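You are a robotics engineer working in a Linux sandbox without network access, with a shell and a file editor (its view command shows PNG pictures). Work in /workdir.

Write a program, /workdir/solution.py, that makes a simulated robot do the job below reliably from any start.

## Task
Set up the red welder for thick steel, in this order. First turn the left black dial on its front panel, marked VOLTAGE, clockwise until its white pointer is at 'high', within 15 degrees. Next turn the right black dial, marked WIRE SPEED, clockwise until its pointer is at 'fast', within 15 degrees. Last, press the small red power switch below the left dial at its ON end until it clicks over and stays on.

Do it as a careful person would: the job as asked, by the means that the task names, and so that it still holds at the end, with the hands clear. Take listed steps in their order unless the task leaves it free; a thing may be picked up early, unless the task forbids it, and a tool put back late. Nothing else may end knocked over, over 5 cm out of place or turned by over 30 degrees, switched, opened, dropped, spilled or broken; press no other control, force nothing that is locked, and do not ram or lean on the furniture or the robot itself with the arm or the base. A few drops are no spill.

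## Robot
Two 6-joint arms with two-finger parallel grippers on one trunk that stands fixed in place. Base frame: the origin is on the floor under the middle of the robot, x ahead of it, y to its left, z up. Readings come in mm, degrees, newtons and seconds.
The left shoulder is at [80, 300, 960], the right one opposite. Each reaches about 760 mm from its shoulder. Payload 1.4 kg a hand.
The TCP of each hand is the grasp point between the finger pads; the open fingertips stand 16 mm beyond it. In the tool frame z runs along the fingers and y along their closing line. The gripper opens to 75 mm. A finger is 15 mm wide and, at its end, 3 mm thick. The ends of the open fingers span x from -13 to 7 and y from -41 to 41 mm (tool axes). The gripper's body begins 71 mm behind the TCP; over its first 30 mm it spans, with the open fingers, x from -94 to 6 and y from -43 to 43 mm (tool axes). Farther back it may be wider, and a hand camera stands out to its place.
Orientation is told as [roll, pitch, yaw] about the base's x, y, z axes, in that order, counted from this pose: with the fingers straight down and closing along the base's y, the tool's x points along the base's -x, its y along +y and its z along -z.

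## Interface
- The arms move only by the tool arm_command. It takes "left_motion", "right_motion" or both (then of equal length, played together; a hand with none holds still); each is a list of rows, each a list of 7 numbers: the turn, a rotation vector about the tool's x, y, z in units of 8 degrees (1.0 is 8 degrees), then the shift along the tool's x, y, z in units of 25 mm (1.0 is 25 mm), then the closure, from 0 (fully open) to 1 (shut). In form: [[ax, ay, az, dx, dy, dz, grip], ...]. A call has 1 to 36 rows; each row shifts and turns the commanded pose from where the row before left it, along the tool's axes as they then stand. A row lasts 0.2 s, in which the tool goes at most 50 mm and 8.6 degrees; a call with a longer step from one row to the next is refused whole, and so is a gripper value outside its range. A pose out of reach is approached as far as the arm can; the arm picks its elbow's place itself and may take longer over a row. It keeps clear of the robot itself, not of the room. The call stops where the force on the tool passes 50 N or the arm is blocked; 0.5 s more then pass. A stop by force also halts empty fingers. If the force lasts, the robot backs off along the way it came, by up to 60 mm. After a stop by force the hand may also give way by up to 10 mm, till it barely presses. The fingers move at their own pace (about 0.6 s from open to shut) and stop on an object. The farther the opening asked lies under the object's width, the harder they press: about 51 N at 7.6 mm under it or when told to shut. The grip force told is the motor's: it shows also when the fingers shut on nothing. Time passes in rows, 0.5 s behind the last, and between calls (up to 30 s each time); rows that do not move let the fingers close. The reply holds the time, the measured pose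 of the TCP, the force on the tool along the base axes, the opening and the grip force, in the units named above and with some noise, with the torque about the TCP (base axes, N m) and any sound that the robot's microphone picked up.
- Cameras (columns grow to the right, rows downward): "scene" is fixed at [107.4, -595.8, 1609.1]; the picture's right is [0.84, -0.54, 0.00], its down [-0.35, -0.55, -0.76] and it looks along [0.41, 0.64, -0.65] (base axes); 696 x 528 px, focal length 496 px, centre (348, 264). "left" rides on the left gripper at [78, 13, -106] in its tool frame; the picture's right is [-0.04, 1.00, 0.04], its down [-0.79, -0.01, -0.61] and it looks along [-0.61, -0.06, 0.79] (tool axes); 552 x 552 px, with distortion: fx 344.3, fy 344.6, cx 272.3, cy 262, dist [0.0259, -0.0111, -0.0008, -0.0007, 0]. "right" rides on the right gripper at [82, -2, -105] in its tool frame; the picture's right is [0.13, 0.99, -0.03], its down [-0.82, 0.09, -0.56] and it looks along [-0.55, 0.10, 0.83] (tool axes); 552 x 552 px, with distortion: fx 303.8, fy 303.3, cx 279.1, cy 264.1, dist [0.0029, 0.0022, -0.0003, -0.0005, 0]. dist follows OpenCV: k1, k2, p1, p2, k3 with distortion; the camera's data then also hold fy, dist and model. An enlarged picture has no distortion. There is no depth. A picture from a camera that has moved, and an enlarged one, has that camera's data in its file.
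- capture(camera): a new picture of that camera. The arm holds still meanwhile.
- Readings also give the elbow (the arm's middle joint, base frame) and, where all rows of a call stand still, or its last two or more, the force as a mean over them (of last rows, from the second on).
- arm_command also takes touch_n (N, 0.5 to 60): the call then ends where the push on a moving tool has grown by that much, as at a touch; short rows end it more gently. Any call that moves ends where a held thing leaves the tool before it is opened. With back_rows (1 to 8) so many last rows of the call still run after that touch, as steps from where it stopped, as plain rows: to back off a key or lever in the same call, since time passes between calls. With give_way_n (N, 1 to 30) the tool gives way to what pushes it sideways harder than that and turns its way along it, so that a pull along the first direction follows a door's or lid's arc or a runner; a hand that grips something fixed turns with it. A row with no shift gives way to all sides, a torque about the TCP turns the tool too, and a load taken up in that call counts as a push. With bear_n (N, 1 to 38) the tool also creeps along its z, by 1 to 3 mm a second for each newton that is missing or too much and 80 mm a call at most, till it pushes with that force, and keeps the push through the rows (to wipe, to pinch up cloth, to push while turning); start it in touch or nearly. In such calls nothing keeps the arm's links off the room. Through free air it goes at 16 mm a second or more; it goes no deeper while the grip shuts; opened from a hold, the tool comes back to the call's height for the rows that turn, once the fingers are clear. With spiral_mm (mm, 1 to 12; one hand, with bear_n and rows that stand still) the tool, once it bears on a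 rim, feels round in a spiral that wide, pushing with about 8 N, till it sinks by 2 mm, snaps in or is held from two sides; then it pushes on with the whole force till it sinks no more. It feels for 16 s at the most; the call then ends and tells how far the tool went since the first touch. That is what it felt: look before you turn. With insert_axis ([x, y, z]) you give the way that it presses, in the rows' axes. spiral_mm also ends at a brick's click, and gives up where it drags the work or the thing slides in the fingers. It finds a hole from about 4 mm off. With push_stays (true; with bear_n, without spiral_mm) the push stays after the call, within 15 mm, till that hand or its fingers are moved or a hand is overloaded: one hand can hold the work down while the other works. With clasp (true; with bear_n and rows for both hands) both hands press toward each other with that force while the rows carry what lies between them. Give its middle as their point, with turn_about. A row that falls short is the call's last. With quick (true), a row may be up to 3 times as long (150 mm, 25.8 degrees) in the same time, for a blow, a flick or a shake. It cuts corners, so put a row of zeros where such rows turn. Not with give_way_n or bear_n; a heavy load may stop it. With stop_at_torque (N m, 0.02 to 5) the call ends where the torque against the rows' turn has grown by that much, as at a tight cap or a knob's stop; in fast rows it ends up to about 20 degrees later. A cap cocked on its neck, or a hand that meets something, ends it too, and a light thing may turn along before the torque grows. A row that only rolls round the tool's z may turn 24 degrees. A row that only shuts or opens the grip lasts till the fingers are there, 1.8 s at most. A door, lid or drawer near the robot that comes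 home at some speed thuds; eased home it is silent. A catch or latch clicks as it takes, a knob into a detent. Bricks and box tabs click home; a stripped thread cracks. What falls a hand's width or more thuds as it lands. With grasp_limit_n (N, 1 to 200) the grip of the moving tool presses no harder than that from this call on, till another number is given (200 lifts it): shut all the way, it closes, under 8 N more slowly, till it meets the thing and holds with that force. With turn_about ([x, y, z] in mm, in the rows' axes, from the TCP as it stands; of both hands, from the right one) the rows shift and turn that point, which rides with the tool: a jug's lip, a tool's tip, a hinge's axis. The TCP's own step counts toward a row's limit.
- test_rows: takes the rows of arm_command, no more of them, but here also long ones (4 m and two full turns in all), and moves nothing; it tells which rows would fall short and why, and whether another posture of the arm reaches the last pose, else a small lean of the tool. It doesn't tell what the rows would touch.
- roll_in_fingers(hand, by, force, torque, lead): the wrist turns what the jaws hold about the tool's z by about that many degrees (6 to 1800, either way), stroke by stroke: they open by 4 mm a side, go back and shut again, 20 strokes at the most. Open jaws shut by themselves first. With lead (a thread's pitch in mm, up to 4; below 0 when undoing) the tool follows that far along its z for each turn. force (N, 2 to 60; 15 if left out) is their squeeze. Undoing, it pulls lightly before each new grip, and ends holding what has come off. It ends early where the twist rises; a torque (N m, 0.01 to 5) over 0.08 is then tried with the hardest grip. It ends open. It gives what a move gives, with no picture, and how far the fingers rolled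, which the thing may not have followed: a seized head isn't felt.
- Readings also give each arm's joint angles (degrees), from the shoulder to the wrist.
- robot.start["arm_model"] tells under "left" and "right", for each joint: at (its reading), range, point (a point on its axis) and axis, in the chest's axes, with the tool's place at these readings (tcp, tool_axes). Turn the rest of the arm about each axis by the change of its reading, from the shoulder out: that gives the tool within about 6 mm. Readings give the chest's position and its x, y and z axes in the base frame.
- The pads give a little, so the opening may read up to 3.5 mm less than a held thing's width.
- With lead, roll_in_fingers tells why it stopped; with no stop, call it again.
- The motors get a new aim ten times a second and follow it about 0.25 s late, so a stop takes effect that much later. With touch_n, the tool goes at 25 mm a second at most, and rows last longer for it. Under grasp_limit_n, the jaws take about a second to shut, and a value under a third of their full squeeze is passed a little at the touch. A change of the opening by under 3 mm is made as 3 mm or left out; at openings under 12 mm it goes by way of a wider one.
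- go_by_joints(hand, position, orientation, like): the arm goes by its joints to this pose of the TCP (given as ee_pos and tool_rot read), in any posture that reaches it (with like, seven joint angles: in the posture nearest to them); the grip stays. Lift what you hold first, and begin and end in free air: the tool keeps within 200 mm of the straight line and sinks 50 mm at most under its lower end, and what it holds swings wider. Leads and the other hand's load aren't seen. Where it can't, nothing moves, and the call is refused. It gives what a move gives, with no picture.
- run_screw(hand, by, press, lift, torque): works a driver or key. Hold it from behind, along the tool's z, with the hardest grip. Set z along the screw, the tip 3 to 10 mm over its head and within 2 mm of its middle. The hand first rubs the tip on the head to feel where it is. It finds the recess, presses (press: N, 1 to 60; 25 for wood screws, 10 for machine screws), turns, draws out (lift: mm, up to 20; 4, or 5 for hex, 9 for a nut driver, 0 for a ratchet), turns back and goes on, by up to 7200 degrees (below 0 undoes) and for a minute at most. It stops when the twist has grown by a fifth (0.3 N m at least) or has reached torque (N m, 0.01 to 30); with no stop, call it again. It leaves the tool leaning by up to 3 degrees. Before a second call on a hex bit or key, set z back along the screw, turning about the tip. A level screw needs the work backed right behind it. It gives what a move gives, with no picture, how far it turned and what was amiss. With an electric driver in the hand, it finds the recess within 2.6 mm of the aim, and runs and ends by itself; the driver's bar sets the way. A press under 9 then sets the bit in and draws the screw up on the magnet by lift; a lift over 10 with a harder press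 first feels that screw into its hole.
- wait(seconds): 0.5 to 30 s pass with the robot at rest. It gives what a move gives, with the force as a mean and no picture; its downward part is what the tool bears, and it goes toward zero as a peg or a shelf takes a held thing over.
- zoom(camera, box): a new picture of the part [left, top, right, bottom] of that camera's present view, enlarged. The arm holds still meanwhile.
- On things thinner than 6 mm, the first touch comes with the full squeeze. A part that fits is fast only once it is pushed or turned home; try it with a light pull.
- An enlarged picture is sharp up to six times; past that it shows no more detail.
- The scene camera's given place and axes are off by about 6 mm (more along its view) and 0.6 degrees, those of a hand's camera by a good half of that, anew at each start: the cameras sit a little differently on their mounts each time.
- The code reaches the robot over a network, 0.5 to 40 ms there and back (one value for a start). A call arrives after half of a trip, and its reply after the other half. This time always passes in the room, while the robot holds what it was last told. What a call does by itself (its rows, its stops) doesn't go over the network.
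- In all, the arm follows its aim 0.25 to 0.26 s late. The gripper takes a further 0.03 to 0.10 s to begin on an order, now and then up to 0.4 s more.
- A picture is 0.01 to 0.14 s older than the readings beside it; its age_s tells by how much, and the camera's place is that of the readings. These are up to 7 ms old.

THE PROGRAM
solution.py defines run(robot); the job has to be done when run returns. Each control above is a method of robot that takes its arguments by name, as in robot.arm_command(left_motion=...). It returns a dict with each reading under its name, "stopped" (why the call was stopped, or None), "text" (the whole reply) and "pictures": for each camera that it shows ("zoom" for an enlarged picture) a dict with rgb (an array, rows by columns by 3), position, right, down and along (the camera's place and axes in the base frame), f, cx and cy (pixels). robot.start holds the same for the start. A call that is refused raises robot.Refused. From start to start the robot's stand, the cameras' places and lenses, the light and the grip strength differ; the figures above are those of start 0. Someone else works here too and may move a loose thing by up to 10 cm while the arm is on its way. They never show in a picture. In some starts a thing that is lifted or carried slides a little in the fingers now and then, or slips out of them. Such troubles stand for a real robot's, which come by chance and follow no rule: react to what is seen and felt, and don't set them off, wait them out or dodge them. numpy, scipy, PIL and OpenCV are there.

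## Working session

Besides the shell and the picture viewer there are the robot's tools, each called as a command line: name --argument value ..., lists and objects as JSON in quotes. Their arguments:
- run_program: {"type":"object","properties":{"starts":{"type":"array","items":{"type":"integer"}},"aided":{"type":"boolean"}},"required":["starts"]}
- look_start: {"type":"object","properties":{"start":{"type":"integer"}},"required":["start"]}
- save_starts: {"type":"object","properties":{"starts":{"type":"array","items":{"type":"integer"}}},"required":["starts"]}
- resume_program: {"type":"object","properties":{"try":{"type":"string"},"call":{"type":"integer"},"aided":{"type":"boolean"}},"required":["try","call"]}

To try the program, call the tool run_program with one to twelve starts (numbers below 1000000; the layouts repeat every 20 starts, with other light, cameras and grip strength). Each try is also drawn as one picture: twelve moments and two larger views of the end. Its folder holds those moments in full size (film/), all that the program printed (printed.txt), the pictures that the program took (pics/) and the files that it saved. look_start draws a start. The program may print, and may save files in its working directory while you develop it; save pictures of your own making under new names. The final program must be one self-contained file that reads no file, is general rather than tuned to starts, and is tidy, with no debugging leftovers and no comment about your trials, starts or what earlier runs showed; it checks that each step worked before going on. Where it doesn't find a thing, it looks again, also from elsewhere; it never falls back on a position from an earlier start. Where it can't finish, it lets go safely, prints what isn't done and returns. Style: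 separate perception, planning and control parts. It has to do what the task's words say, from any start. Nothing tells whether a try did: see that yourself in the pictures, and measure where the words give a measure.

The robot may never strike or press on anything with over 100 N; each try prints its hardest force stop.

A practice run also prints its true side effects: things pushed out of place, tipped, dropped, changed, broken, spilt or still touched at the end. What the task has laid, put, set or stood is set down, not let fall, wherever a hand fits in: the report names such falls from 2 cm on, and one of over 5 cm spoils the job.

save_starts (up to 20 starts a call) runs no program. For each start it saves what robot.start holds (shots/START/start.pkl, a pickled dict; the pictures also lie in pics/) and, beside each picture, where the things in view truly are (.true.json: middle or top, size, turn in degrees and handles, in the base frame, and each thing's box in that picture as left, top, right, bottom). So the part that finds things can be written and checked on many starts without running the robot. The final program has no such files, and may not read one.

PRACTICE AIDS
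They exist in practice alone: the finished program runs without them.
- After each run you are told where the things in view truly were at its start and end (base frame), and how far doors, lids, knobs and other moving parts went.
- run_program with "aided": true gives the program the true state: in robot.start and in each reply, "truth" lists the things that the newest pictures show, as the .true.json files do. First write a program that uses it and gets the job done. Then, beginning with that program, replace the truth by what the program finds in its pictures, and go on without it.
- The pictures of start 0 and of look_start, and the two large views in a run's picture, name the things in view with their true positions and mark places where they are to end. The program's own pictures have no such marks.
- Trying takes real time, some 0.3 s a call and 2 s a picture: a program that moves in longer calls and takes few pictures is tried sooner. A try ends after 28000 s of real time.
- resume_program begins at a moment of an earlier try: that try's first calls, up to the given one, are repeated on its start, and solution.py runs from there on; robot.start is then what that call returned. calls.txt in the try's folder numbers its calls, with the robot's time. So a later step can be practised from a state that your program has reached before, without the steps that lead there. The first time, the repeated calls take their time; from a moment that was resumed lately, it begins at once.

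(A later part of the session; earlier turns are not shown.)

```bash
cd /workdir && cat dev/main.py
```

```text
"""Set up the welder: VOLTAGE to 'high', WIRE SPEED to 'fast', then the power switch ON.

The hand cameras find the front panel by its lettering. Every picture of it also calibrates
the arm that took it, so that the fingers go where the controls truly are.

Lengths are in mm, angles in degrees, poses are 4 x 4 matrices. The panel frame lies midway
between the dials, with x to the right, y down and z into the welder.
"""
from collections import namedtuple
from functools import lru_cache, partial
from itertools import product

import cv2
import numpy as np
from scipy.optimize import least_squares
from scipy.spatial.transform import Rotation


class Trouble(Exception):
    """A step could not be done."""


# --------------------------------------------------------------------------------------------
# Geometry
# --------------------------------------------------------------------------------------------

X, Y, Z = np.eye(3)
inv = np.linalg.inv
norm = np.linalg.norm


def unit(v):
    return np.asarray(v, float) / norm(v)


def pose(axes, origin=(0, 0, 0)):
    m = np.eye(4)
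    m[:3, :3], m[:3, 3] = axes, origin
    return m


def shift(offset):
    return pose(np.eye(3), offset)


def turn(rotvec):
    return pose(cv2.Rodrigues(np.radians(np.asarray(rotvec, float)))[0])


def motion(six):
    """The pose given by a rotation vector and a shift."""
    return shift(six[3:]) @ turn(six[:3])


def difference(a, b):
    """The rotation vector and shift, in the axes of a, that lead from pose a to pose b."""
    d = inv(a) @ b
    return np.r_[Rotation.from_matrix(d[:3, :3]).as_rotvec(degrees=True), d[:3, 3]]


def apply(m, points):
    return np.asarray(points, float) @ m[:3, :3].T + m[:3, 3]


def wrap(angle):
    return (angle + 180) % 360 - 180


# --------------------------------------------------------------------------------------------
# The hand and the welder's front panel (at its nominal size; the true size is measured)
# --------------------------------------------------------------------------------------------

FINGERS_DOWN = pose(np.diag([-1, 1, -1]))
FINGERTIP = np.array([0, 0, 16])                       # in the tool frame
TIP_CORNERS = np.array([[5.5, 0, 16], [-5, 0, 16]])
PAD = np.array([-3, 0, 8])                             # middle of the pads near their ends
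PALM, PALM_RADIUS = np.array([-44, 0, -85]), 50
CAMERA_RADIUS = 20

FACING_ROBOT = pose([[0, 0, 1], [-1, 0, 0], [0, -1, 0]])    # panel axes in the base frame
FACING_PANEL = turn(90 * Z)                                 # tool axes in the panel frame

Word = namedtuple("Word", "text x y width height")
WORDS = [Word(*w) for w in (
    ("Braco", -63.5, -76.0, 54.4, 14.8), ("mizza", -7.7, -76.5, 52.4, 16.0),
    ("MIG", 49.3, -75.3, 26.4, 16.4), ("140", 80.2, -75.3, 24.8, 17.6),
    ("medium", -54.8, -32.4, 31.2, 8.0), ("medium", 55.2, -32.4, 31.2, 7.6),
    ("low", -91.1, 0.0, 16.0, 9.2), ("high", -18.8, 0.1, 16.0, 9.6),
    ("slow", 23.6, 16.0, 21.6, 9.2), ("fast", 86.4, 16.0, 19.6, 9.2),
    ("VOLTAGE", -55.4, 42.2, 62.4, 10.4), ("WIRE", 35.8, 42.4, 27.6, 8.0),
    ("SPEED", 70.5, 42.3, 35.6, 8.0), ("ON", -60.0, 67.1, 14.0, 7.6),
    ("OFF", -59.5, 123.6, 20.8, 6.8), ("POWER", -9.8, 112.2, 28.8, 5.6),
    ("230 V", 45.9, 89.9, 24.4, 7.2), ("wire", 29.7, 100.3, 16.8, 8.0),
    ("0.8 mm", 79.4, 100.4, 30.4, 7.6), ("EARTH", -59.7, 157.3, 32.0, 7.2),
    ("TORCH", 50.1, 151.2, 32.8, 7.2),
)]
PRINT_CORNER, PRINT_SIZE = np.array([-106, -94]), np.array([212, 300])
RULE = ((-98, -61), (98, -59))                         # the line under the maker's name
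CASE_HALF_WIDTH = 115

Dial = namedtuple("Dial", "name centre mark")
DIALS = [Dial("VOLTAGE", (-54.8, 0), "high"), Dial("WIRE SPEED", (55.2, 0), "fast")]
DIAL_WIDTH, DIAL_HEIGHT, POINTER_LENGTH = 37, 24, 17

ROCKER_ON_END = np.array([-59.8, 86, -13])             # while the switch is off
LAMP, LAMP_RADIUS = np.array([-9.8, 93.2, -3]), 5


# --------------------------------------------------------------------------------------------
# Perception
# --------------------------------------------------------------------------------------------

Match = namedtuple("Match", "word pixel coarseness")
Sighting = namedtuple("Sighting", "view panel matches")     # panel: its pose in the camera


class View:
    """A picture together with its camera."""

    def __init__(self, picture):
        self.rgb = np.asarray(picture["rgb"], np.float32)
        self.grey = self.rgb @ np.float32([0.15, 0.7, 0.15])
        self.size = np.array(self.grey.shape[::-1])
        self.focal = np.array([picture["f"], picture.get("fy", picture["f"])])
        self.centre = np.array([picture["cx"], picture["cy"]]) - 0.5
        self.dist = picture.get("dist", np.zeros(5))
        axes = np.column_stack([picture[k] for k in ("right", "down", "along")])
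        self.pose = pose(Rotation.from_matrix(axes).as_matrix(), picture["position"])

    def project(self, frame, points):
        """Pixels of points that are given in a frame with this pose in the camera."""
        p = apply(frame, points)
        x, y = (np.clip(p[..., i] / np.maximum(p[..., 2], 1e-3), -2, 2) for i in (0, 1))
        k1, k2, p1, p2, k3 = self.dist
        r2 = np.minimum(x * x + y * y, 2.5)
        gain = 1 + r2 * (k1 + r2 * (k2 + r2 * k3))
        u = x * gain + 2 * p1 * x * y + p2 * (r2 + 2 * x * x)
        v = y * gain + 2 * p2 * x * y + p1 * (r2 + 2 * y * y)
        return np.stack([u, v], -1) * self.focal + self.centre

    def shows(self, frame, points):
        pixels = self.project(frame, points)
        return bool(np.all((pixels >= 1) & (pixels <= self.size - 2)))

    def sample(self, image, frame, grid):
        pixels = self.project(frame, grid).astype(np.float32)
        return cv2.remap(image, pixels, None, cv2.INTER_LINEAR)

    def flatten(self, image, frame, shape, step):
        """The frame's xy plane round its origin, seen squarely at step mm per pixel."""
        x, y = np.meshgrid(*(step * (np.arange(n) - (n - 1) / 2) for n in shape[::-1]))
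        return self.sample(image, frame, np.stack([x, y, 0 * x], -1))


def blur(image, sigma):
    return cv2.GaussianBlur(image, (0, 0), sigma)


def ink(grey, stroke):
    """How much each pixel looks like part of a light line thinner than stroke pixels."""
    light = np.log(blur(grey, 0.6) + 20)
    ridges = cv2.morphologyEx(light, cv2.MORPH_TOPHAT, np.ones((stroke, stroke), np.uint8))
    return np.clip(ridges - 0.08, 0, 0.6)


@lru_cache(maxsize=None)
def lettering(word, step):
    """The word drawn at its size, with step mm per pixel."""
    sheet = np.zeros((200, 700), np.uint8)
    cv2.putText(sheet, word.text, (10, 120), cv2.FONT_HERSHEY_SIMPLEX, 3, 255, 9, cv2.LINE_AA)
    x, y, w, h = cv2.boundingRect((sheet > 100).astype(np.uint8))
    size = round(word.width / step), round(word.height / step)
    return cv2.resize(sheet[y:y + h, x:x + w] / np.float32(255), size,
                      interpolation=cv2.INTER_AREA)


@lru_cache(maxsize=None)
def sketch(step):
    """All the panel's printing, blurred, with step mm per pixel."""
    fine = 0.5
    sheet = np.zeros((PRINT_SIZE[::-1] / fine).astype(int), np.float32)
    for word in WORDS:
        drawn = lettering(word, fine)
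        corner = np.array([word.x - word.width / 2, word.y - word.height / 2])
        x, y = np.rint((corner - PRINT_CORNER) / fine).astype(int)
        sheet[y:y + drawn.shape[0], x:x + drawn.shape[1]] = drawn
    (x0, y0), (x1, y1) = ((RULE - PRINT_CORNER) / fine).astype(int)
    sheet[y0:y1, x0:x1] = 1
    return blur(cv2.resize(sheet, None, fx=fine / step, fy=fine / step,
                           interpolation=cv2.INTER_AREA), 1)


def best_fit(image, template):
    """The best correlation of the template, and its offset from the image's middle."""
    scores = cv2.matchTemplate(image, template, cv2.TM_CCOEFF_NORMED)
    _, score, _, (x, y) = cv2.minMaxLoc(scores)
    rows, columns = scores.shape
    if not (0 < x < columns - 1 and 0 < y < rows - 1):
        return 0.0, np.zeros(3)
    dx, dy = ((a - c) / (2 * (a - 2 * b + c) - 1e-9)
              for a, b, c in (scores[y, x - 1:x + 2], scores[y - 1:y + 2, x]))
    return score, np.array([x + dx - (columns - 1) / 2, y + dy - (rows - 1) / 2, 0])


def match_word(view, panel, word, reach):
    """Where the word shows, within reach mm of the place that the panel's pose gives it."""
    step = 0.4
    frame = panel @ shift([word.x, word.y, 0])
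    corners = [[i * word.width / 2, j * word.height / 2, 0] for i in (-1, 1) for j in (-1, 1)]
    if not view.shows(frame, corners):
        return None
    top_left, bottom_left, top_right, _ = view.project(frame, corners)
    mm_per_pixel = np.array([word.width / norm(top_right - top_left),
                             word.height / norm(bottom_left - top_left)])
    if mm_per_pixel.max() > 4:
        return None
    sigma = 0.6 * np.hypot(mm_per_pixel, 1) / step
    template = cv2.GaussianBlur(np.pad(lettering(word, step), 6), (0, 0), sigma[0],
                                sigmaY=sigma[1])
    patch = view.flatten(view.grey, frame, np.add(template.shape, 2 * int(reach / step)), step)
    score, offset = best_fit(blur(patch, 0.6 / step), template)
    if score < 0.6:
        return None
    return Match(word, view.project(frame, offset * step), mm_per_pixel.mean())


def fit_panel(view, panel, matches, tolerance):
    """The panel's pose that explains the matches best, and the misfit of each."""
    points = [[m.word.x, m.word.y, 0] for m in matches]
    pixels = np.array([m.pixel for m in matches])
    weights = np.array([[4 * m.coarseness / np.hypot(1, m.coarseness)] for m in matches])

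    def misfit(change):
        return (view.project(panel @ motion(change), points) - pixels) * weights

    change = least_squares(lambda c: np.r_[misfit(c).ravel(), c[:3] / 6], np.zeros(6),
                           loss="cauchy", f_scale=tolerance).x
    return panel @ motion(change), norm(misfit(change), axis=1)


def lock_on(view, panel):
    """Refine a rough pose of the panel word by word; None unless enough words agree."""
    for reach, tolerance in ((12, 8), (5, 3), (2.5, 1)):
        matches = [m for m in (match_word(view, panel, w, reach) for w in WORDS) if m]
        if len(matches) < 4:
            return None
        panel, misfits = fit_panel(view, panel, matches, tolerance)
    matches = [m for m, misfit in zip(matches, misfits) if misfit < 2]
    return Sighting(view, panel, matches) if len(matches) >= 7 else None


def search_panel(view):
    """Find the upright panel anywhere in the picture."""
    step = 4
    marks = ink(view.grey, int(view.focal[0] / 45) | 1)
    ray = np.r_[(view.size * [0.5, 0.35] - view.centre) / view.focal, 1]
    print_middle = np.r_[PRINT_CORNER + PRINT_SIZE / 2, 0]
    guesses = []
    for distance in np.geomspace(170, 850, 29):
        soft = blur(marks, step * view.focal[0] / distance)
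        n = int(min(distance * view.size[0] / view.focal[0], 900) / step) + 50
        grain = np.float32(0.02 * (np.indices((n, n)).sum(0) % 2))    # blank areas score low
        place = inv(view.pose) @ shift(apply(view.pose, ray * distance))
        for yaw, roll in product((-20, -10, 0, 10, 20), (-5, 0, 5)):
            plane = place @ turn(yaw * Z) @ turn(roll * X) @ FACING_ROBOT
            flat = view.flatten(soft, plane, (n, n), step) + grain
            score, offset = best_fit(flat, sketch(step))
            guesses.append((score, plane @ shift(offset * step - print_middle)))
    for _, guess in sorted(guesses, key=lambda g: -g[0])[:10]:
        sighting = lock_on(view, guess)
        if sighting and len(sighting.matches) >= 10:
            return sighting
    return None


def mark_angle(dial):
    """The direction of the dial's wanted setting, clockwise from straight up."""
    word = next(w for w in WORDS if w.text == dial.mark)
    return np.degrees(np.arctan2(word.x - dial.centre[0], dial.centre[1] - word.y))


def pointer_angle(sighting, dial):
    """The direction of the white line on the dial's face, or None if it isn't clear."""
    view = sighting.view
    face = sighting.panel @ shift([*dial.centre, -DIAL_HEIGHT])
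    angles = np.radians(np.arange(360))[:, None]
    outward = np.stack([np.sin(angles), -np.cos(angles), 0 * angles], -1)
    spokes = outward * POINTER_LENGTH * np.linspace(0.35, 0.85, 12)[:, None]
    beside = 3.5 * np.cross(Z, outward)
    on, left, right = (np.log(view.sample(view.grey, face, spokes + d) + 20)
                       for d in (0, -beside, beside))
    contrast = np.percentile(on - np.maximum(left, right), 25, axis=1)
    best = int(contrast.argmax())
    if contrast[best] < 0.25 or not view.shows(face, spokes[best] * 1.2):
        return None
    near = np.arange(best - 20, best + 21)
    light = np.exp(on[near % 360, 5:]).mean(1)
    return wrap(np.average(near, weights=np.maximum(light - (light.min() + light.max()) / 2, 0)))


def lamp_lit(sighting):
    """Whether the POWER lamp shines; None if neither its light nor its green lens shows."""
    view, step, n = sighting.view, 0.5, 24
    lens = sighting.panel @ shift(LAMP)
    if not view.shows(lens, LAMP_RADIUS * np.array([X, Y, -X, -Y])):
        return None
    patch = view.flatten(view.rgb, lens, (2 * n + 1, 2 * n + 1), step)
    radius = np.hypot(*(np.indices(patch.shape[:2]) - n)) * step / LAMP_RADIUS
    inside, around = (np.median(patch[part], axis=0) for part in (radius < 0.6, radius > 2))
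    if inside[1] - around[1] > 90:
        return True
    red, green, _ = (inside + 10) / (around + 10)
    return False if green > 1.25 * red else None


class Calibration:
    """One arm's joint offsets and camera mount, and the panel's pose and size, from pictures."""

    OFFSET_SPREAD = np.array([0.7, 0.7, 0.7, 2.5, 2.5, 2.5])
    MOUNT_SPREAD = np.array([0.3, 0.3, 0.3, 3, 3, 4])

    def __init__(self, kinematics, mount):
        self.kinematics = kinematics
        self.given_mount = self.mount = mount
        self.offsets = np.zeros(6)
        self.panel = None
        self.scale = 1.0
        self.records = []

    def true_pose(self, read, joints, offsets=None):
        """Where the tool truly is at these readings."""
        forward = self.kinematics.forward
        offsets = self.offsets if offsets is None else offsets
        return forward(joints + offsets) @ inv(forward(joints)) @ read

    def expected_panel(self, read, joints):
        """The panel's pose in the camera at these readings, at the panel's nominal size."""
        panel = inv(self.true_pose(read, joints) @ self.mount) @ self.panel
        return pose(panel[:3, :3], panel[:3, 3] / self.scale)

    def seen_tool(self, sighting):
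        """The tool's pose in the panel frame, as this one picture tells it."""
        panel = sighting.panel
        return inv(self.mount @ pose(panel[:3, :3], panel[:3, 3] * self.scale))

    def add(self, read, joints, sighting):
        self.records.append((read, joints, sighting.panel))
< truncated lines 349-540 >
...ambda s: s.cost, default=None)

    def press(self):
        """The best pose with the shut fingertips on the rocker's ON end, or None."""
        spot = shift(self.calibration.scale * ROCKER_ON_END)
        options = []
        for yaw, dip, roll in product(range(-30, 31, 10), range(-15, 21, 5), range(-90, 91, 15)):
            touch = (spot @ turn(yaw * Y) @ turn(-dip * X) @ FACING_PANEL @ turn(roll * Z)
                     @ shift(-FINGERTIP))
            cost = (max(self.strain(backed_off(touch, d)) for d in (-15, 40))
                    + (yaw / 15) ** 2 + ((dip - 12) / 15) ** 2 + abs(roll) / 80)
            if np.isfinite(cost):
                options.append(Press(cost, touch))
        return min(options, key=lambda p: p.cost, default=None)


# --------------------------------------------------------------------------------------------
# Control
# --------------------------------------------------------------------------------------------

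OPEN, SHUT = 0.0, 1.0
STANDOFF = 45
ON_MARK = 5                # a pointer this near its mark counts as set
NEAR_TRUNK = 420           # a hand no farther ahead than this has free air behind it
TOUCH_LIMIT = 20           # N as read, which includes the joints' friction
PRESS_LIMIT = 38           # likewise
TWIST_LIMIT = 1.0          # N m
LIGHT_GRIP = 16            # N; the pads then slide before the arm can wrench at a dial


class Arm:
    """Moves one hand, and keeps track of where it is against the panel."""

    def __init__(self, robot, hand):
        self.robot, self.hand = robot, hand
        self.side = 1 if hand == "left" else -1
        self.reply = robot.start
        self.command = self.read_pose()
        self.grip = OPEN
        self.kinematics = Kinematics(robot.start, hand)
        mount = inv(self.command) @ View(robot.start["pictures"][hand]).pose
        self.calibration = Calibration(self.kinematics, mount)
        self.planner = Planner(self.kinematics, self.calibration)
        self.correction = np.zeros(3)      # what the latest picture adds to the calibration
        self.surveyed = False

    def reading(self, name):
        return np.array(self.reply[f"{self.hand}_{name}"])

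    def read_pose(self):
        axes = Rotation.from_euler("xyz", self.reading("tool_rot"), degrees=True).as_matrix()
        return pose(axes, self.reading("ee_pos")) @ FINGERS_DOWN

    def readings(self):
        return self.read_pose(), self.reading("joint angles")[Kinematics.JOINTS]

    def where(self):
        """The tool's true pose in the panel frame."""
        tool = self.calibration.true_pose(*self.readings())
        return shift(self.correction) @ inv(self.calibration.panel) @ tool

    def command_for(self, target):
        return self.kinematics.forward(self.planner.joints(shift(-self.correction) @ target))

    def follow(self, path, **options):
        """Command these poses in turn; False if the arm was stopped or fell short."""
        for i in range(0, len(path), 36):
            rows = []
            for step in path[i:i + 36]:
                change = difference(self.command, step) / np.repeat([8, 25], 3)
                rows.append([*change.tolist(), self.grip])
                self.command = step
            self.reply = self.robot.arm_command(**{f"{self.hand}_motion": rows}, **options)
            if self.reply["stopped"] or "out of reach" in self.reply["text"]:
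                self.command = self.read_pose()
                return False
        return True

    def set_grip(self, grip, force=LIGHT_GRIP):
        self.grip = grip
        self.follow([self.command] * 3, grasp_limit_n=force)

    def travel(self, command):
        """Go through free air to a pose in the base frame."""
        if not self.follow(joint_path(self.kinematics, self.command, command)):
            if self.reply["stopped"]:
                raise Trouble(f"the {self.hand} arm was stopped: {self.reply['stopped']}")

    def go(self, target):
        """Go through free air to a pose in the panel frame."""
        self.travel(self.command_for(target))

    def slide(self, target):
        """Go straight to a pose in the panel frame, making up for the arm's present lag."""
        lag = self.command @ inv(self.read_pose())
        self.follow(straight_path(self.command, lag @ self.command_for(target), 8))
        return not self.reply["stopped"]

    def offset_from(self, target):
        """How far the fingertips are beside a pose in the panel frame, and how far short."""
        offset = apply(target, FINGERTIP) - apply(self.where(), FINGERTIP)
        return norm(offset[:2]), offset[2]

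    def approach(self, target, tolerance):
        """Come up to a pose in the panel frame; True if the fingertips got there.

        Every step goes forward, since the arm's lag jumps when its joints reverse.
        """
        self.go(backed_off(target, STANDOFF + 15))
        self.go(backed_off(target, STANDOFF - 5))
        self.look()
        if not all(self.slide(backed_off(target, gap)) for gap in (20, 8, 0)):
            return False
        _, short = self.offset_from(target)
        if short > 1.5:
            self.nudge(min(short, 4))
        beside, short = self.offset_from(target)
        return beside < tolerance and short < 3

    def nudge(self, distance):
        """Move the command toward the panel."""
        return self.follow([shift(distance * self.calibration.panel[:3, 2]) @ self.command])

    def push_till_click(self, touch):
        """Press on a spot in short steps, till it clicks, resists too hard or is missed."""
        for _ in range(26):
            if not self.nudge(1.5) or "click" in (self.reply.get("heard") or ""):
                break
            force = -self.reading("contact_force") @ self.calibration.panel[:3, 2]
            if force > PRESS_LIMIT or self.offset_from(touch)[0] > 8:
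                break

    def sweep(self, stroke):
        """Roll the gripped dial about its axis, stopping if it resists.

        The roll starts from wherever the hand has settled: a stretched arm is so stiff along
        its length that even a small correction would load the dial heavily.
        """
        self.relax()
        held = inv(stroke.face) @ self.where()
        rolls = np.linspace(0, stroke.sweep, int(abs(stroke.sweep) / 4) + 2)[1:]
        self.follow([self.command_for(stroke.face @ turn(roll * Z) @ held) for roll in rolls],
                    stop_at_torque=TWIST_LIMIT)
        self.relax()

    def relax(self):
        """Stop pushing on what the hand touches."""
        self.follow(straight_path(self.command, self.read_pose(), 8))

    def rise(self):
        """Lift the hand from where it hangs, feeling for things that stick out above it."""
        def creep(goal):
            return self.follow(straight_path(self.command, goal, 20), touch_n=TOUCH_LIMIT)

        self.set_grip(SHUT)                            # the hand is slimmer that way
        above = pose_above(self.kinematics, self.command)
        if self.command[0, 3] < NEAR_TRUNK:
            creep(shift(-40 * X) @ self.command)
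        for sidestep in (35, -70, 105, None):
            if creep(above):
                break
            if sidestep is None:
                raise Trouble(f"the {self.hand} hand cannot be lifted")
            creep(shift([0, self.side * sidestep, -15]) @ self.command)
        self.grip = OPEN
        self.travel(parking_pose(self.side))

    def withdraw(self):
        """Draw the fingers straight back until they are clear of the controls."""
        here = self.where()
        missing = apply(here, FINGERTIP)[2] + DIAL_HEIGHT + STANDOFF - 10
        if missing > 10:
            goal = self.command_for(backed_off(here, missing))
            self.follow(straight_path(self.command, goal, 8))

    def park(self):
        """Let go, and take the hand well away from the welder."""
        if self.grip != OPEN:
            self.set_grip(OPEN)
        self.withdraw()
        self.go(backed_off(self.where(), 90))
        self.travel(parking_pose(self.side))

    def look(self):
        """Take a picture and learn from it; gives the panel as sighted, or None."""
        view = View(self.robot.capture(camera=self.hand)["pictures"][self.hand])
        sighting = None
        if self.calibration.panel is not None:
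            sighting = lock_on(view, self.calibration.expected_panel(*self.readings()))
        sighting = sighting or search_panel(view)
        self.correction = np.zeros(3)
        if sighting and not self.surveyed:
            self.calibration.add(*self.readings(), sighting)
        elif sighting and norm(sighting.panel[:3, 3]) < 280:
            seen = self.calibration.seen_tool(sighting)
            self.correction = apply(seen, FINGERTIP) - apply(self.where(), FINGERTIP)
        return sighting


class Job:
    """The steps of the task, each checked by sight before the next begins."""

    def __init__(self, robot):
        self.arms = [Arm(robot, "left"), Arm(robot, "right")]
        self.active = None

    def find_welder(self):
        for arm in self.arms:
            arm.rise()
        for arm in self.arms:
            if self.spot(arm):
                self.employ(arm)
                for other in self.arms:
                    other.calibration.panel = arm.calibration.panel
                    other.calibration.scale = arm.calibration.scale
                return
        raise Trouble("the welder's panel was not found")

    @staticmethod
    def spot(arm):
        """Look round from afar until the panel is in view."""
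        for lookout in lookout_poses(arm.side):
            arm.travel(lookout)
            if arm.look():
                return True
        arm.travel(parking_pose(arm.side))
        return False

    @staticmethod
    def survey(arm):
        """Calibrate the arm by looking at the panel with the wrist in various postures."""
        side = arm.side
        for x, y, distance, yaw, dip, roll in (
                (-40, -30, 230, 18, 22, 0), (0, -20, 190, -5, 15, 55), (-20, -20, 150, 25, 5, 50),
                (0, -20, 150, 20, 25, -55), (-20, 0, 120, -5, 0, -50), (-20, 10, 100, 5, 5, 0)):
            target = arm.planner.viewpoint(side * x, y, distance, side * yaw, dip, side * roll)
            if target is not None:
                arm.go(target)
                arm.look()
        if len(arm.calibration.records) < 5:
            raise Trouble(f"the {arm.hand} camera does not see the panel well enough")
        arm.surveyed = True

    def employ(self, arm):
        """Let this arm, calibrated, be the one that works at the panel."""
        if self.active not in (None, arm):
            self.active.park()
        self.active = arm
        if not arm.surveyed:
            if not arm.calibration.records and not self.spot(arm):
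                raise Trouble(f"the {arm.hand} camera does not find the panel")
            self.survey(arm)

    def choose(self, make_plan):
        """Employ the arm with the easiest plan, favouring the one at work; gives that plan."""
        while True:
            plans = {arm: make_plan(arm.planner) for arm in self.arms}
            able = [arm for arm in self.arms if plans[arm]]
            if not able:
                raise Trouble("it is out of both arms' reach")
            arm = min(able, key=lambda a: plans[a].cost + 0.5 * (a is not self.active))
            calibrated = arm.surveyed
            self.employ(arm)
            if calibrated:
                return plans[arm]

    def observe(self, name, place, read):
        """What read() makes of a sighting of this place on the panel, from here or elsewhere."""
        arm, side = self.active, self.active.side
        x, y = np.divide(place[:2], 2)
        viewpoints = [(x, y, 120, 10 * side, 15, 0), (x, y - 20, 180, 15 * side, 18, 30 * side),
                      (x, y - 20, 140, 20 * side, 5, -30 * side)]
        targets = [t for t in (arm.planner.viewpoint(*v) for v in viewpoints) if t is not None]
        if norm(apply(arm.where(), FINGERTIP)[:2] - place[:2]) < 70:
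            targets.insert(0, None)                    # farther aside, a finger may hide it
        for target in targets:
            if target is not None:
                arm.go(target)
            sighting = arm.look()
            value = read(sighting) if sighting else None
            if value is not None:
                return value
        raise Trouble(f"{name} cannot be seen")

    def missing_turn(self, dial):
        """How far clockwise the dial has still to go."""
        return mark_angle(dial) - self.observe(f"the pointer of {dial.name}", dial.centre,
                                               partial(pointer_angle, dial=dial))

    def powered(self):
        return self.observe("the POWER lamp", LAMP, lamp_lit)

    def set_dial(self, dial):
        """Turn the dial stroke by stroke, gripping harder whenever it hardly followed."""
        missing, poor_strokes = self.missing_turn(dial), 0
        while abs(missing) > ON_MARK:
            if poor_strokes == 6:
                raise Trouble(f"{dial.name} stays {missing:.0f} degrees from '{dial.mark}'")
            stroke = self.choose(partial(Planner.stroke, dial=dial, angle=missing))
            self.turn_dial(stroke, LIGHT_GRIP + 3 * poor_strokes)
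            before, missing = missing, self.missing_turn(dial)
            poor_strokes += abs(before) - abs(missing) < abs(stroke.sweep) / 2

    def turn_dial(self, stroke, force):
        """Grip the dial, turn it about its own axis, let go and draw back."""
        arm = self.active
        if arm.approach(stroke.start, tolerance=6):
            arm.set_grip(SHUT, force)
            if abs(arm.reading("opening") / arm.calibration.scale - DIAL_WIDTH) < 7:
                arm.sweep(stroke)
            arm.set_grip(OPEN)
        arm.withdraw()

    def switch_on(self):
        for lower in (0, 0, 2.5, -2.5, 0):
            touch = shift(lower * Y) @ self.choose(Planner.press).touch
            arm = self.active
            arm.set_grip(SHUT)
            if arm.approach(backed_off(touch, 6), tolerance=4):
                arm.push_till_click(touch)
            arm.withdraw()
            if self.powered():
                return
        raise Trouble("the POWER lamp stays dark")

    def let_go(self):
        if self.active:
            self.active.park()


def run(robot):
    job = Job(robot)
    steps = [(f"{dial.name} to '{dial.mark}'", partial(job.set_dial, dial)) for dial in DIALS]
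    steps.append(("power switch on", job.switch_on))
    try:
        job.find_welder()
        while steps:
            name, do = steps[0]
            do()
            print("Done:", name)
            steps.pop(0)
    except (Trouble, robot.Refused) as trouble:
        print(f"Not done: {', '.join(name for name, _ in steps)} ({trouble})")
    try:
        job.let_go()
    except (Trouble, robot.Refused) as trouble:
        print(f"Not done: parking the hand ({trouble})")
```

```bash
cd /workdir && cat dev/wrap.py && cat dev/summ.py && python3 dev/summ.py 025; ls runs | tail -30
```

```text
# ---- development wrapper
import pickle, sys, time, traceback
_run = run
_LINES = []; _PICS = []; _ARMS = {}
np.set_printoptions(precision=1, suppress=True, linewidth=250)
def _log(*a): _LINES.append(' '.join(str(x) for x in a))
def _truth(r):
    return {x['name'].split()[0][:4]: x['now'] for x in r.get('truth', []) or [] if x['name'] in ('voltage dial', 'wire speed dial', 'welder power switch')}
class _Robot:
    def __init__(s, r): s.r = r; s.start = r.start; s.Refused = r.Refused; s.n = 0
    def __getattr__(s, name):
        f = getattr(s.r, name)
        def g(**kw):
            r = f(**kw); s.n += 1
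            who = '/'.join(x.name for x in traceback.extract_stack()[-5:-1] if x.name not in ('follow', 'run', '_look'))
            if name == 'arm_command':
                h = 'left' if 'left_motion' in kw else 'right'; a = _ARMS[h]; a.reply = r
                tip = apply(a.where(), FINGERTIP) / a.calibration.scale if a.calibration.panel is not None else None
                extra = {k: v for k, v in r.items() if not k.startswith(('left_', 'right_', 'chest')) and k not in ('t', 'text', 'pictures', 'truth') and 'allow' not in k and v is not None}
                _log(s.n, r['t'], who, h[0], 'tip', tip, 'lag', a.command[:3, 3] - r[h + '_ee_pos'], '%.1f' % difference(a.read_pose(), a.command)[2], 'F', r[h + '_contact_force'], 'Mx', r[h + '_wrist_torque'][0], 'op', r[h + '_opening'], r[h + '_gripper_force'], 'el', r[h + '_joint angles'][3], extra or '')
                _PICS.append(dict(kind='move', n=s.n, hand=h, who=who, rows=kw[h + '_motion'], cmd=a.command, reply={k: v for k, v in r.items() if k != 'pictures'}))
            elif name in ('capture', 'zoom'):
                s.truth = _truth(r)
            else: _log(s.n, name, r['text'][:200])
            return r
        return g
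_init = Arm.__init__
def _i(s, robot, hand): _init(s, robot, hand); _ARMS[hand] = s
Arm.__init__ = _i
_olook = Arm.look
def _look(s, *a, **k):
    t = time.process_time(); r = _olook(s, *a, **k); c = s.calibration
    f = lambda v: None if v is None else round(float(v), 1)
    _log(s.robot.n, ' LOOK', s.hand[0], r and len(r.matches), 's %.3f' % c.scale, 'dq', c.offsets, 'mnt', c.mount[:3, 3] - c.given_mount[:3, 3], 'corr', s.correction, 'ptr', r and [f(pointer_angle(r, d)) for d in DIALS], 'lamp', r and lamp_lit(r), s.robot.truth or '', 'cpu %.1f' % (time.process_time() - t))
    _PICS.append(dict(kind='look', n=s.robot.n, hand=s.hand, panel=r and r.panel, nm=r and len(r.matches), mount=c.mount, scale=c.scale, base=c.panel, offsets=c.offsets, truth=s.robot.truth, readings=s.readings(), opening=s.reading('opening')))
    return r
Arm.look = _look
_ostroke = Planner.stroke
def _stroke(s, dial, angle, *a, **k):
    r = _ostroke(s, dial, angle, *a, **k)
    _log('   PLAN', 'r' if s.kinematics.sense > 0 else 'l', dial.name, '%.1f' % angle, r and 'cost %.2f start %s sweep %.0f depth %.1f tip %s' % (r.cost, difference(r.face, r.start)[:3], r.sweep, apply(inv(r.face) @ r.start, TIP_CORNERS)[:, 2].max(), apply(r.start, FINGERTIP) / s.calibration.scale))
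    return r
Planner.stroke = _stroke
_opress = Planner.press
def _press(s, *a, **k):
    r = _opress(s, *a, **k)
    _log('   PLAN press', 'r' if s.kinematics.sense > 0 else 'l', r and ('%.2f' % r.cost, difference(FACING_PANEL, r.touch)[:3]))
    return r
Planner.press = _press
def run(robot):
    try: _run(_Robot(robot))
    finally:
        open('log.txt', 'w').write('\n'.join(_LINES) + '\n'); pickle.dump(_PICS, open('log.pkl', 'wb'))
import sys,re,glob,pickle,numpy as np
np.set_printoptions(precision=1,suppress=True,linewidth=200)
for d in sorted(glob.glob(f'runs/{sys.argv[1]}_*'),key=lambda s:int(s.split('start')[1])):
    try: T=open(d+'/log.txt').read().splitlines()
    except FileNotFoundError: continue
    L=pickle.load(open(d+'/log.pkl','rb'))
    M=[l for l in L if l['kind']=='move']; K=[l for l in L if l['kind']=='look']
    grips=[(m['hand'][0],m['reply'][m['hand']+'_opening']) for m in M if m['who'].endswith('turn_dial/set_grip') and m['rows'][0][6]==1]
    appr=sum(1 for m in M if m['who'].endswith('approach/go/travel'))//2
    F=max((np.linalg.norm(m['reply'][m['hand']+'_contact_force']),m['n'],m['who'].split('/')[-1]) for m in M)
    push=[t for t in T if 'push_till' in t]
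    err=[]
    for t in T:
        m=re.search(r"ptr \[(.*), (.*)\] lamp (\w+) \{(.*)\}",t)
        if m:
            tr=eval('{'+m[4]+'}')
            for v,k in ((m[1],'volt'),(m[2],'wire')):
                if v!='None' and k in tr: err.append(float(v)-tr[k])
            if m[3]!='None' and 'weld' in tr and (m[3]=='True')!=(tr['weld']>0): print('LAMP WRONG',t)
    print(d[5:],'grips',' '.join(f'{h}{o:.0f}' for h,o in grips),'| approaches',appr,'| looks',len(K),'failed',sum(k['panel'] is None for k in K),'| Fmax %.0f@%d %s'%F,'| ptr err',err and '%.1f..%.1f'%(min(err),max(err)),'| pushes',len(push),push and re.search(r'tip (\[[^]]*\])',push[-1])[1],push and [re.search(r'F \[([^,]*)',p)[1] for p in push[-3:]], push and 'click' in push[-1])
    for m in M:
        r=m['reply']
        if r['stopped'] or 'reach' in r['text']: print('    ',m['n'],m['who'],[t[:170] for t in r['text'].splitlines() if 'reach' in t or t.startswith('stopped')])
025_start0 grips l37 r37 | approaches 3 | looks 22 failed 1 | Fmax 16@77 nudge | ptr err -0.8..1.9 | pushes 3 [-58.8  87.6 -15. ] ['-14.8', '-11.2', '-9.3'] True
025_start5 grips l40 l39 l39 l40 l39 l39 l40 r41 | approaches 9 | looks 34 failed 1 | Fmax 18@68 relax | ptr err -1.9..2.2 | pushes 6 [-59.2  83.4  -9.9] ['-9.6', '-11.9', '-14.5'] True
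025_start8 grips l41 l40 r41 | approaches 4 | looks 24 failed 3 | Fmax 16@64 travel | ptr err -0.6..1.9 | pushes 7 [-60.   83.4  -9.9] ['-9.5', '-10.4', '-8.1'] True
025_start11 grips l39 l39 r39 | approaches 4 | looks 25 failed 3 | Fmax 15@21 travel | ptr err -1.1..2.6 | pushes 4 [-60.3  83.8 -12.8] ['-9.7', '-12.2', '-7.6'] True
025_start14 grips l35 l36 | approaches 3 | looks 15 failed 0 | Fmax 19@64 nudge | ptr err -84.9..2.1 | pushes 9 [-58.3  83.3 -10. ] ['-13.7', '-14.7', '-10.2'] True
025_start18 grips l40 r41 | approaches 3 | looks 22 failed 1 | Fmax 14@76 slide | ptr err -1.0..1.9 | pushes 9 [-60.4  83.9  -7.9] ['-9.0', '-9.7', '-6.3'] True
025_start19 grips l35 l36 | approaches 3 | looks 15 failed 0 | Fmax 13@43 slide | ptr err -111.3..1.8 | pushes 5 [-58.6  84.4 -11.7] ['-5.2', '-10.9', '-9.2'] True
025_start25 grips l41 l37 l38 l39 l37 l39 l39 r41 | approaches 9 | looks 33 failed 0 | Fmax 18@109 relax | ptr err -1.4..2.6 | pushes 4 [-59.3  84.6 -11.7] ['-7.9', '-12.5', '-9.0'] True
025_start45 grips l40 l39 l39 l38 l38 l38 l37 | approaches 9 | looks 25 failed 0 | Fmax 22@123 relax | ptr err -1.3..1.9 | pushes 0 [] [] []
025_start6525 grips l40 l40 l36 l40 l36 l40 l39 l38 l39 l39 r40 | approaches 12 | looks 40 failed 1 | Fmax 38@109 relax | ptr err -1.3..2.0 | pushes 6 [-59.8  83.9 -10.4] ['-15.4', '-16.9', '-8.4'] True
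     56 set_dial/turn_dial/sweep ['stopped in row 4 (left hand): the held thing left the tool; the commanded pose is now the measured one']
     58 set_dial/turn_dial/set_grip ['stopped in row 1 (left hand): the force on the tool passed its limit at 78 N (the readings are from after the stop); the commanded pose is now the measured one']
     82 set_dial/turn_dial/sweep ['stopped in row 5 (left hand): the held thing left the tool; the commanded pose is now the measured one']
     84 set_dial/turn_dial/set_grip ['stopped in row 1 (left hand): the force on the tool passed its limit at 75 N (the readings are from after the stop); the commanded pose is now the measured one']
     121 set_dial/turn_dial/sweep ['stopped in row 3 (left hand): the held thing left the tool; the commanded pose is now the measured one']
025_start300005 grips l40 l39 l39 l38 l39 r40 | approaches 7 | looks 30 failed 1 | Fmax 17@51 slide | ptr err -1.5..2.1 | pushes 7 [-59.8  82.9  -8.8] ['-9.5', '-14.6', '-10.2'] True
025_start412345 grips l38 l40 l39 l34 l40 l39 r41 | approaches 8 | looks 32 failed 1 | Fmax 21@125 relax | ptr err -0.7..2.1 | pushes 6 [-59.4  84.8 -10.6] ['-8.7', '-8.4', '-7.8'] True
     58 set_dial/turn_dial/set_grip ['stopped in row 1 (left hand): the force on the tool passed its limit at 98 N (the readings are from after the stop); the commanded pose is now the measured one']
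     68 turn_dial/sweep/relax ['left hand out of reach, approached as far as the arm can: row 2 (row 2: the arm is stretched; short by 5.0 mm and 1.0 degrees)']
     69 set_dial/turn_dial/sweep ['stopped in row 7 (left hand): the force on the tool passed its limit at 78 N (the readings are from after the stop); the commanded pose is now the measured one']
     70 turn_dial/sweep/relax ['stopped in row 1 (left hand): the held thing left the tool; the commanded pose is now the measured one']
014_start20878
014_start21999
014_start300005
014_start412345
014_start523455
014_start634578
015_start300005
015_start412345
015_start6525
016_start300005
017_start300005
018_start300005
019_start300005
020_start300005
021_start300005
022_start300005
023_start300005
024_start300005
025_start0
025_start11
025_start14
025_start18
025_start19
025_start25
025_start300005
025_start412345
025_start45
025_start5
025_start6525
025_start8
```

```bash
cd /workdir && sed -n 345,545p dev/main.py
```

```text
    def add(self, read, joints, sighting):
        self.records.append((read, joints, sighting.panel))
        rough = self.true_pose(read, joints) @ inv(self.seen_tool(sighting))

        def unpack(x):
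            return x[:6], self.given_mount @ motion(x[6:12]), rough @ motion(x[12:18]), x[18]

        def misfit(x):
            offsets, mount, panel, scale = unpack(x)
            lean = np.degrees(panel[2, [0, 2]])
            terms = [offsets / self.OFFSET_SPREAD, x[6:12] / self.MOUNT_SPREAD, lean / 0.2,
                     [(scale - 1) / 0.08]]
            for tool, angles, seen in self.records:
                camera = self.true_pose(tool, angles, offsets) @ mount
                error = difference(panel, camera @ pose(seen[:3, :3], seen[:3, 3] * scale))
                doubt = max(1, norm(seen[:3, 3]) / 280) ** 2
                terms.append(error / np.repeat([0.2, 1], 3) / doubt)
            return np.concatenate(terms)

        first = np.r_[self.offsets, difference(self.given_mount, self.mount), np.zeros(6),
                      self.scale]
        best = least_squares(misfit, first, loss="soft_l1", f_scale=2.5, x_scale="jac").x
        self.offsets, self.mount, self.panel, self.scale = unpack(best)


# --------------------------------------------------------------------------------------------
# Planning
# --------------------------------------------------------------------------------------------

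RAISED_HEIGHT = 1230
SHORTEST_SWEEP = 25        # after a shorter one, a dial may snap back into its detent

Stroke = namedtuple("Stroke", "cost face start sweep")      # start: the tool's pose at the grip
Press = namedtuple("Press", "cost touch")


class Kinematics:
    """The arm as its readings tell it: base yaw, three pitch joints, wrist yaw and roll."""

    JOINTS = [0, 1, 3, 4, 5, 6]

    def __init__(self, start, hand):
        model = start["arm_model"][hand]
        chest = np.array(start["chest position"])
        self.at, self.limits, points, axes = (
            np.array(model[key])[self.JOINTS] for key in ("at", "range", "point", "axis"))
        self.points, self.axes = points + chest, [unit(a) for a in axes]
        tool_axes = Rotation.from_matrix(np.transpose(model["tool_axes"])).as_matrix()
        self.tool = pose(tool_axes, model["tcp"] + chest)
        along = tool_axes[:, 2]
        wrist = self.points[5] + along * ((self.points[4] - self.points[5]) @ along)
        self.wrist = apply(inv(self.tool), wrist)
        self.links = norm(np.diff([*self.points[1:4], wrist], axis=0), axis=1)
        self.shoulder_radius = norm((self.points[1] - self.points[0])[:2])
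        self.sense = np.sign(self.axes[0][2])
        self.zero = self.at - self._angles(self.tool)

    def forward(self, joints):
        m = np.eye(4)
        for axis, point, change in zip(self.axes, self.points, joints - self.at):
            m = m @ shift(point) @ turn(axis * change) @ shift(-point)
        return m @ self.tool

    def inverse(self, tool):
        """Elbow-up joint angles; the elbow comes out straight if the pose is too far."""
        return self._angles(tool) + self.zero

    def elbow_bend(self, joints):
        return joints[2] - self.zero[2]

    def margin(self, joints):
        """How far the nearest joint is from its end."""
        return min((joints - self.limits[:, 0]).min(), (self.limits[:, 1] - joints).min())

    def _angles(self, tool):
        upper, fore, short = self.links
        wrist = apply(tool, self.wrist) - [*self.points[0][:2], self.points[1][2]]
        out = unit(wrist * [1, 1, 0])
        side = np.array([-out[1], out[0], 0])
        along = tool[:3, 2]
        link = unit(along - side * (along @ side))
        chord = wrist - short * link - self.shoulder_radius * out
        bend = np.arccos(np.clip((chord @ chord - upper**2 - fore**2) / (2 * upper * fore), -1, 1))
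        lift = (np.arctan2(chord @ out, chord[2])
                - np.arctan2(fore * np.sin(bend), upper + fore * np.cos(bend)))
        pitch = np.arctan2(link @ out, link[2]) % (2 * np.pi) - lift - bend
        under = link[2] * out - (link @ out) * Z
        roll = np.arctan2(-under @ tool[:3, 1], under @ tool[:3, 0])
        return np.degrees([self.sense * np.arctan2(out[1], out[0]), lift, bend, pitch,
                           -self.sense * np.arcsin(along @ side), self.sense * roll])


def straight_path(a, b, mm=30, degrees=6):
    change = difference(a, b)
    n = int(max(norm(change[:3]) / degrees, norm(change[3:]) / mm)) + 1
    return [a @ motion(change * (i + 1) / n) for i in range(n)]


def joint_path(kinematics, a, b):
    """Poses from a to b along a straight line in joint space, which stays within reach."""
    first, last = kinematics.inverse(a), kinematics.inverse(b)
    n = len(straight_path(a, b, 25, 5))
    path = [a]
    for joints in np.linspace(first, last, n + 1)[1:]:
        path += straight_path(path[-1], kinematics.forward(joints), 40, 8)
    return path[1:]


def raised_pose(position, yaw=0, dip=35):
    """The fingers point ahead, dip degrees below level; the camera then looks about level."""
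    return shift(position) @ turn(yaw * Z) @ turn((dip - 90) * Y) @ FINGERS_DOWN


def pose_above(kinematics, start):
    """Straight above where the hand hangs, with the fingers swung up and outward."""
    across = unit(np.cross(start[:3, 3] - kinematics.points[0], Z))
    axes = turn(55 * across) @ start
    return pose(axes[:3, :3], [*start[:2, 3], RAISED_HEIGHT])


def parking_pose(side):
    """Out of the other arm's way."""
    return raised_pose([320, side * 340, RAISED_HEIGHT], side * 10)


def lookout_poses(side):
    """Places, well above the bench, from which to look round for the welder."""
    return [raised_pose([x, side * y, z], -side * yaw, dip) for x, y, z, yaw, dip in (
        (360, 190, 1230, 28, 35), (380, 150, 1230, 8, 32), (360, 120, 1230, 45, 32),
        (360, 260, 1230, -15, 35), (360, 190, 1300, 28, 15))]


def backed_off(target, distance):
    """A pose in the panel frame, moved straight away from the panel."""
    return shift(-distance * Z) @ target


class Planner:
    """Chooses tool poses in the panel frame that one arm can take."""

    def __init__(self, kinematics, calibration):
        self.kinematics = kinematics
        self.calibration = calibration

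    def joints(self, target):
        """The joint readings at which the tool is truly at the target."""
        return self.kinematics.inverse(self.calibration.panel @ target) - self.calibration.offsets

    def strain(self, target):
        """Zero for an easy pose; it grows toward the ends of reach and beside the welder."""
        joints = self.joints(target)
        bend = self.kinematics.elbow_bend(joints) + min(0, self.calibration.offsets[2])
        margin = self.kinematics.margin(joints)
        camera, palm = (target @ self.calibration.mount)[:3, 3], apply(target, PALM)
        if bend < 10 or margin < 10 or camera[2] > -CAMERA_RADIUS - DIAL_HEIGHT - 10:
            return np.inf
        width = max(abs(camera[0]) + CAMERA_RADIUS, abs(palm[0]) + PALM_RADIUS)
        overhang = max(0, width - CASE_HALF_WIDTH * self.calibration.scale - 20)
        return (max(0, 45 - bend) / 17) ** 2 + max(0, 20 - margin) / 10 + overhang / 20

    def viewpoint(self, x, y, distance, yaw, dip, roll):
        """A pose for looking at the panel, drawn back as far as reach demands, or None."""
        aim = turn(yaw * Y) @ turn(-dip * X) @ FACING_PANEL @ turn(roll * Z)
        for extra in range(0, 141, 20):
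            target = shift([x, y, -distance - extra]) @ aim
            joints = self.joints(target)
            if self.kinematics.elbow_bend(joints) > 30 and self.kinematics.margin(joints) > 10:
                return target
        return None

    def stroke(self, dial, angle):
        """The best grip and clockwise sweep toward turning the dial by the angle, or None."""
        scale = self.calibration.scale
        face = shift(scale * np.array([*dial.centre, -DIAL_HEIGHT])) @ FACING_PANEL
        rolls = np.arange(-110, 111, 5)
        sizes = {abs(angle) / n for n in (1, 2, 3, 4) if abs(angle) / n > SHORTEST_SWEEP}
        sizes.add(min(abs(angle), SHORTEST_SWEEP))
        options = []
        for depth, lean in product((0.62 * DIAL_HEIGHT * scale, 12, 10.5, 9, 7.5, 6),
                                   range(-40, 16, 5)):
            grip = turn(lean * Y) @ shift(-PAD)
            grip = shift((depth - apply(grip, TIP_CORNERS)[:, 2].max()) * Z) @ grip
            strains = [self.strain(face @ turn(roll * Z) @ grip) for roll in rolls]
            weakness = ((lean + 5) / 18) ** 2 + max(0, 13.5 - depth) ** 2 / 4
            for size in sizes:
                sweep, n = np.copysign(size, angle), int(round(size / 5)) + 1
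                for i in range(len(rolls) - n + 1):
                    middle = (rolls[i] + rolls[i + n - 1]) / 2
                    cost = (np.ceil(angle / sweep - 0.1) + weakness + max(strains[i:i + n])
                            + abs(middle) / 80)
                    if np.isfinite(cost):
                        start = face @ turn((middle - sweep / 2) * Z) @ grip
                        options.append(Stroke(cost, face, start, sweep))
        return min(options, key=lambda s: s.cost, default=None)

    def press(self):
        """The best pose with the shut fingertips on the rocker's ON end, or None."""
        spot = shift(self.calibration.scale * ROCKER_ON_END)
        options = []
        for yaw, dip, roll in product(range(-30, 31, 10), range(-15, 21, 5), range(-90, 91, 15)):
```

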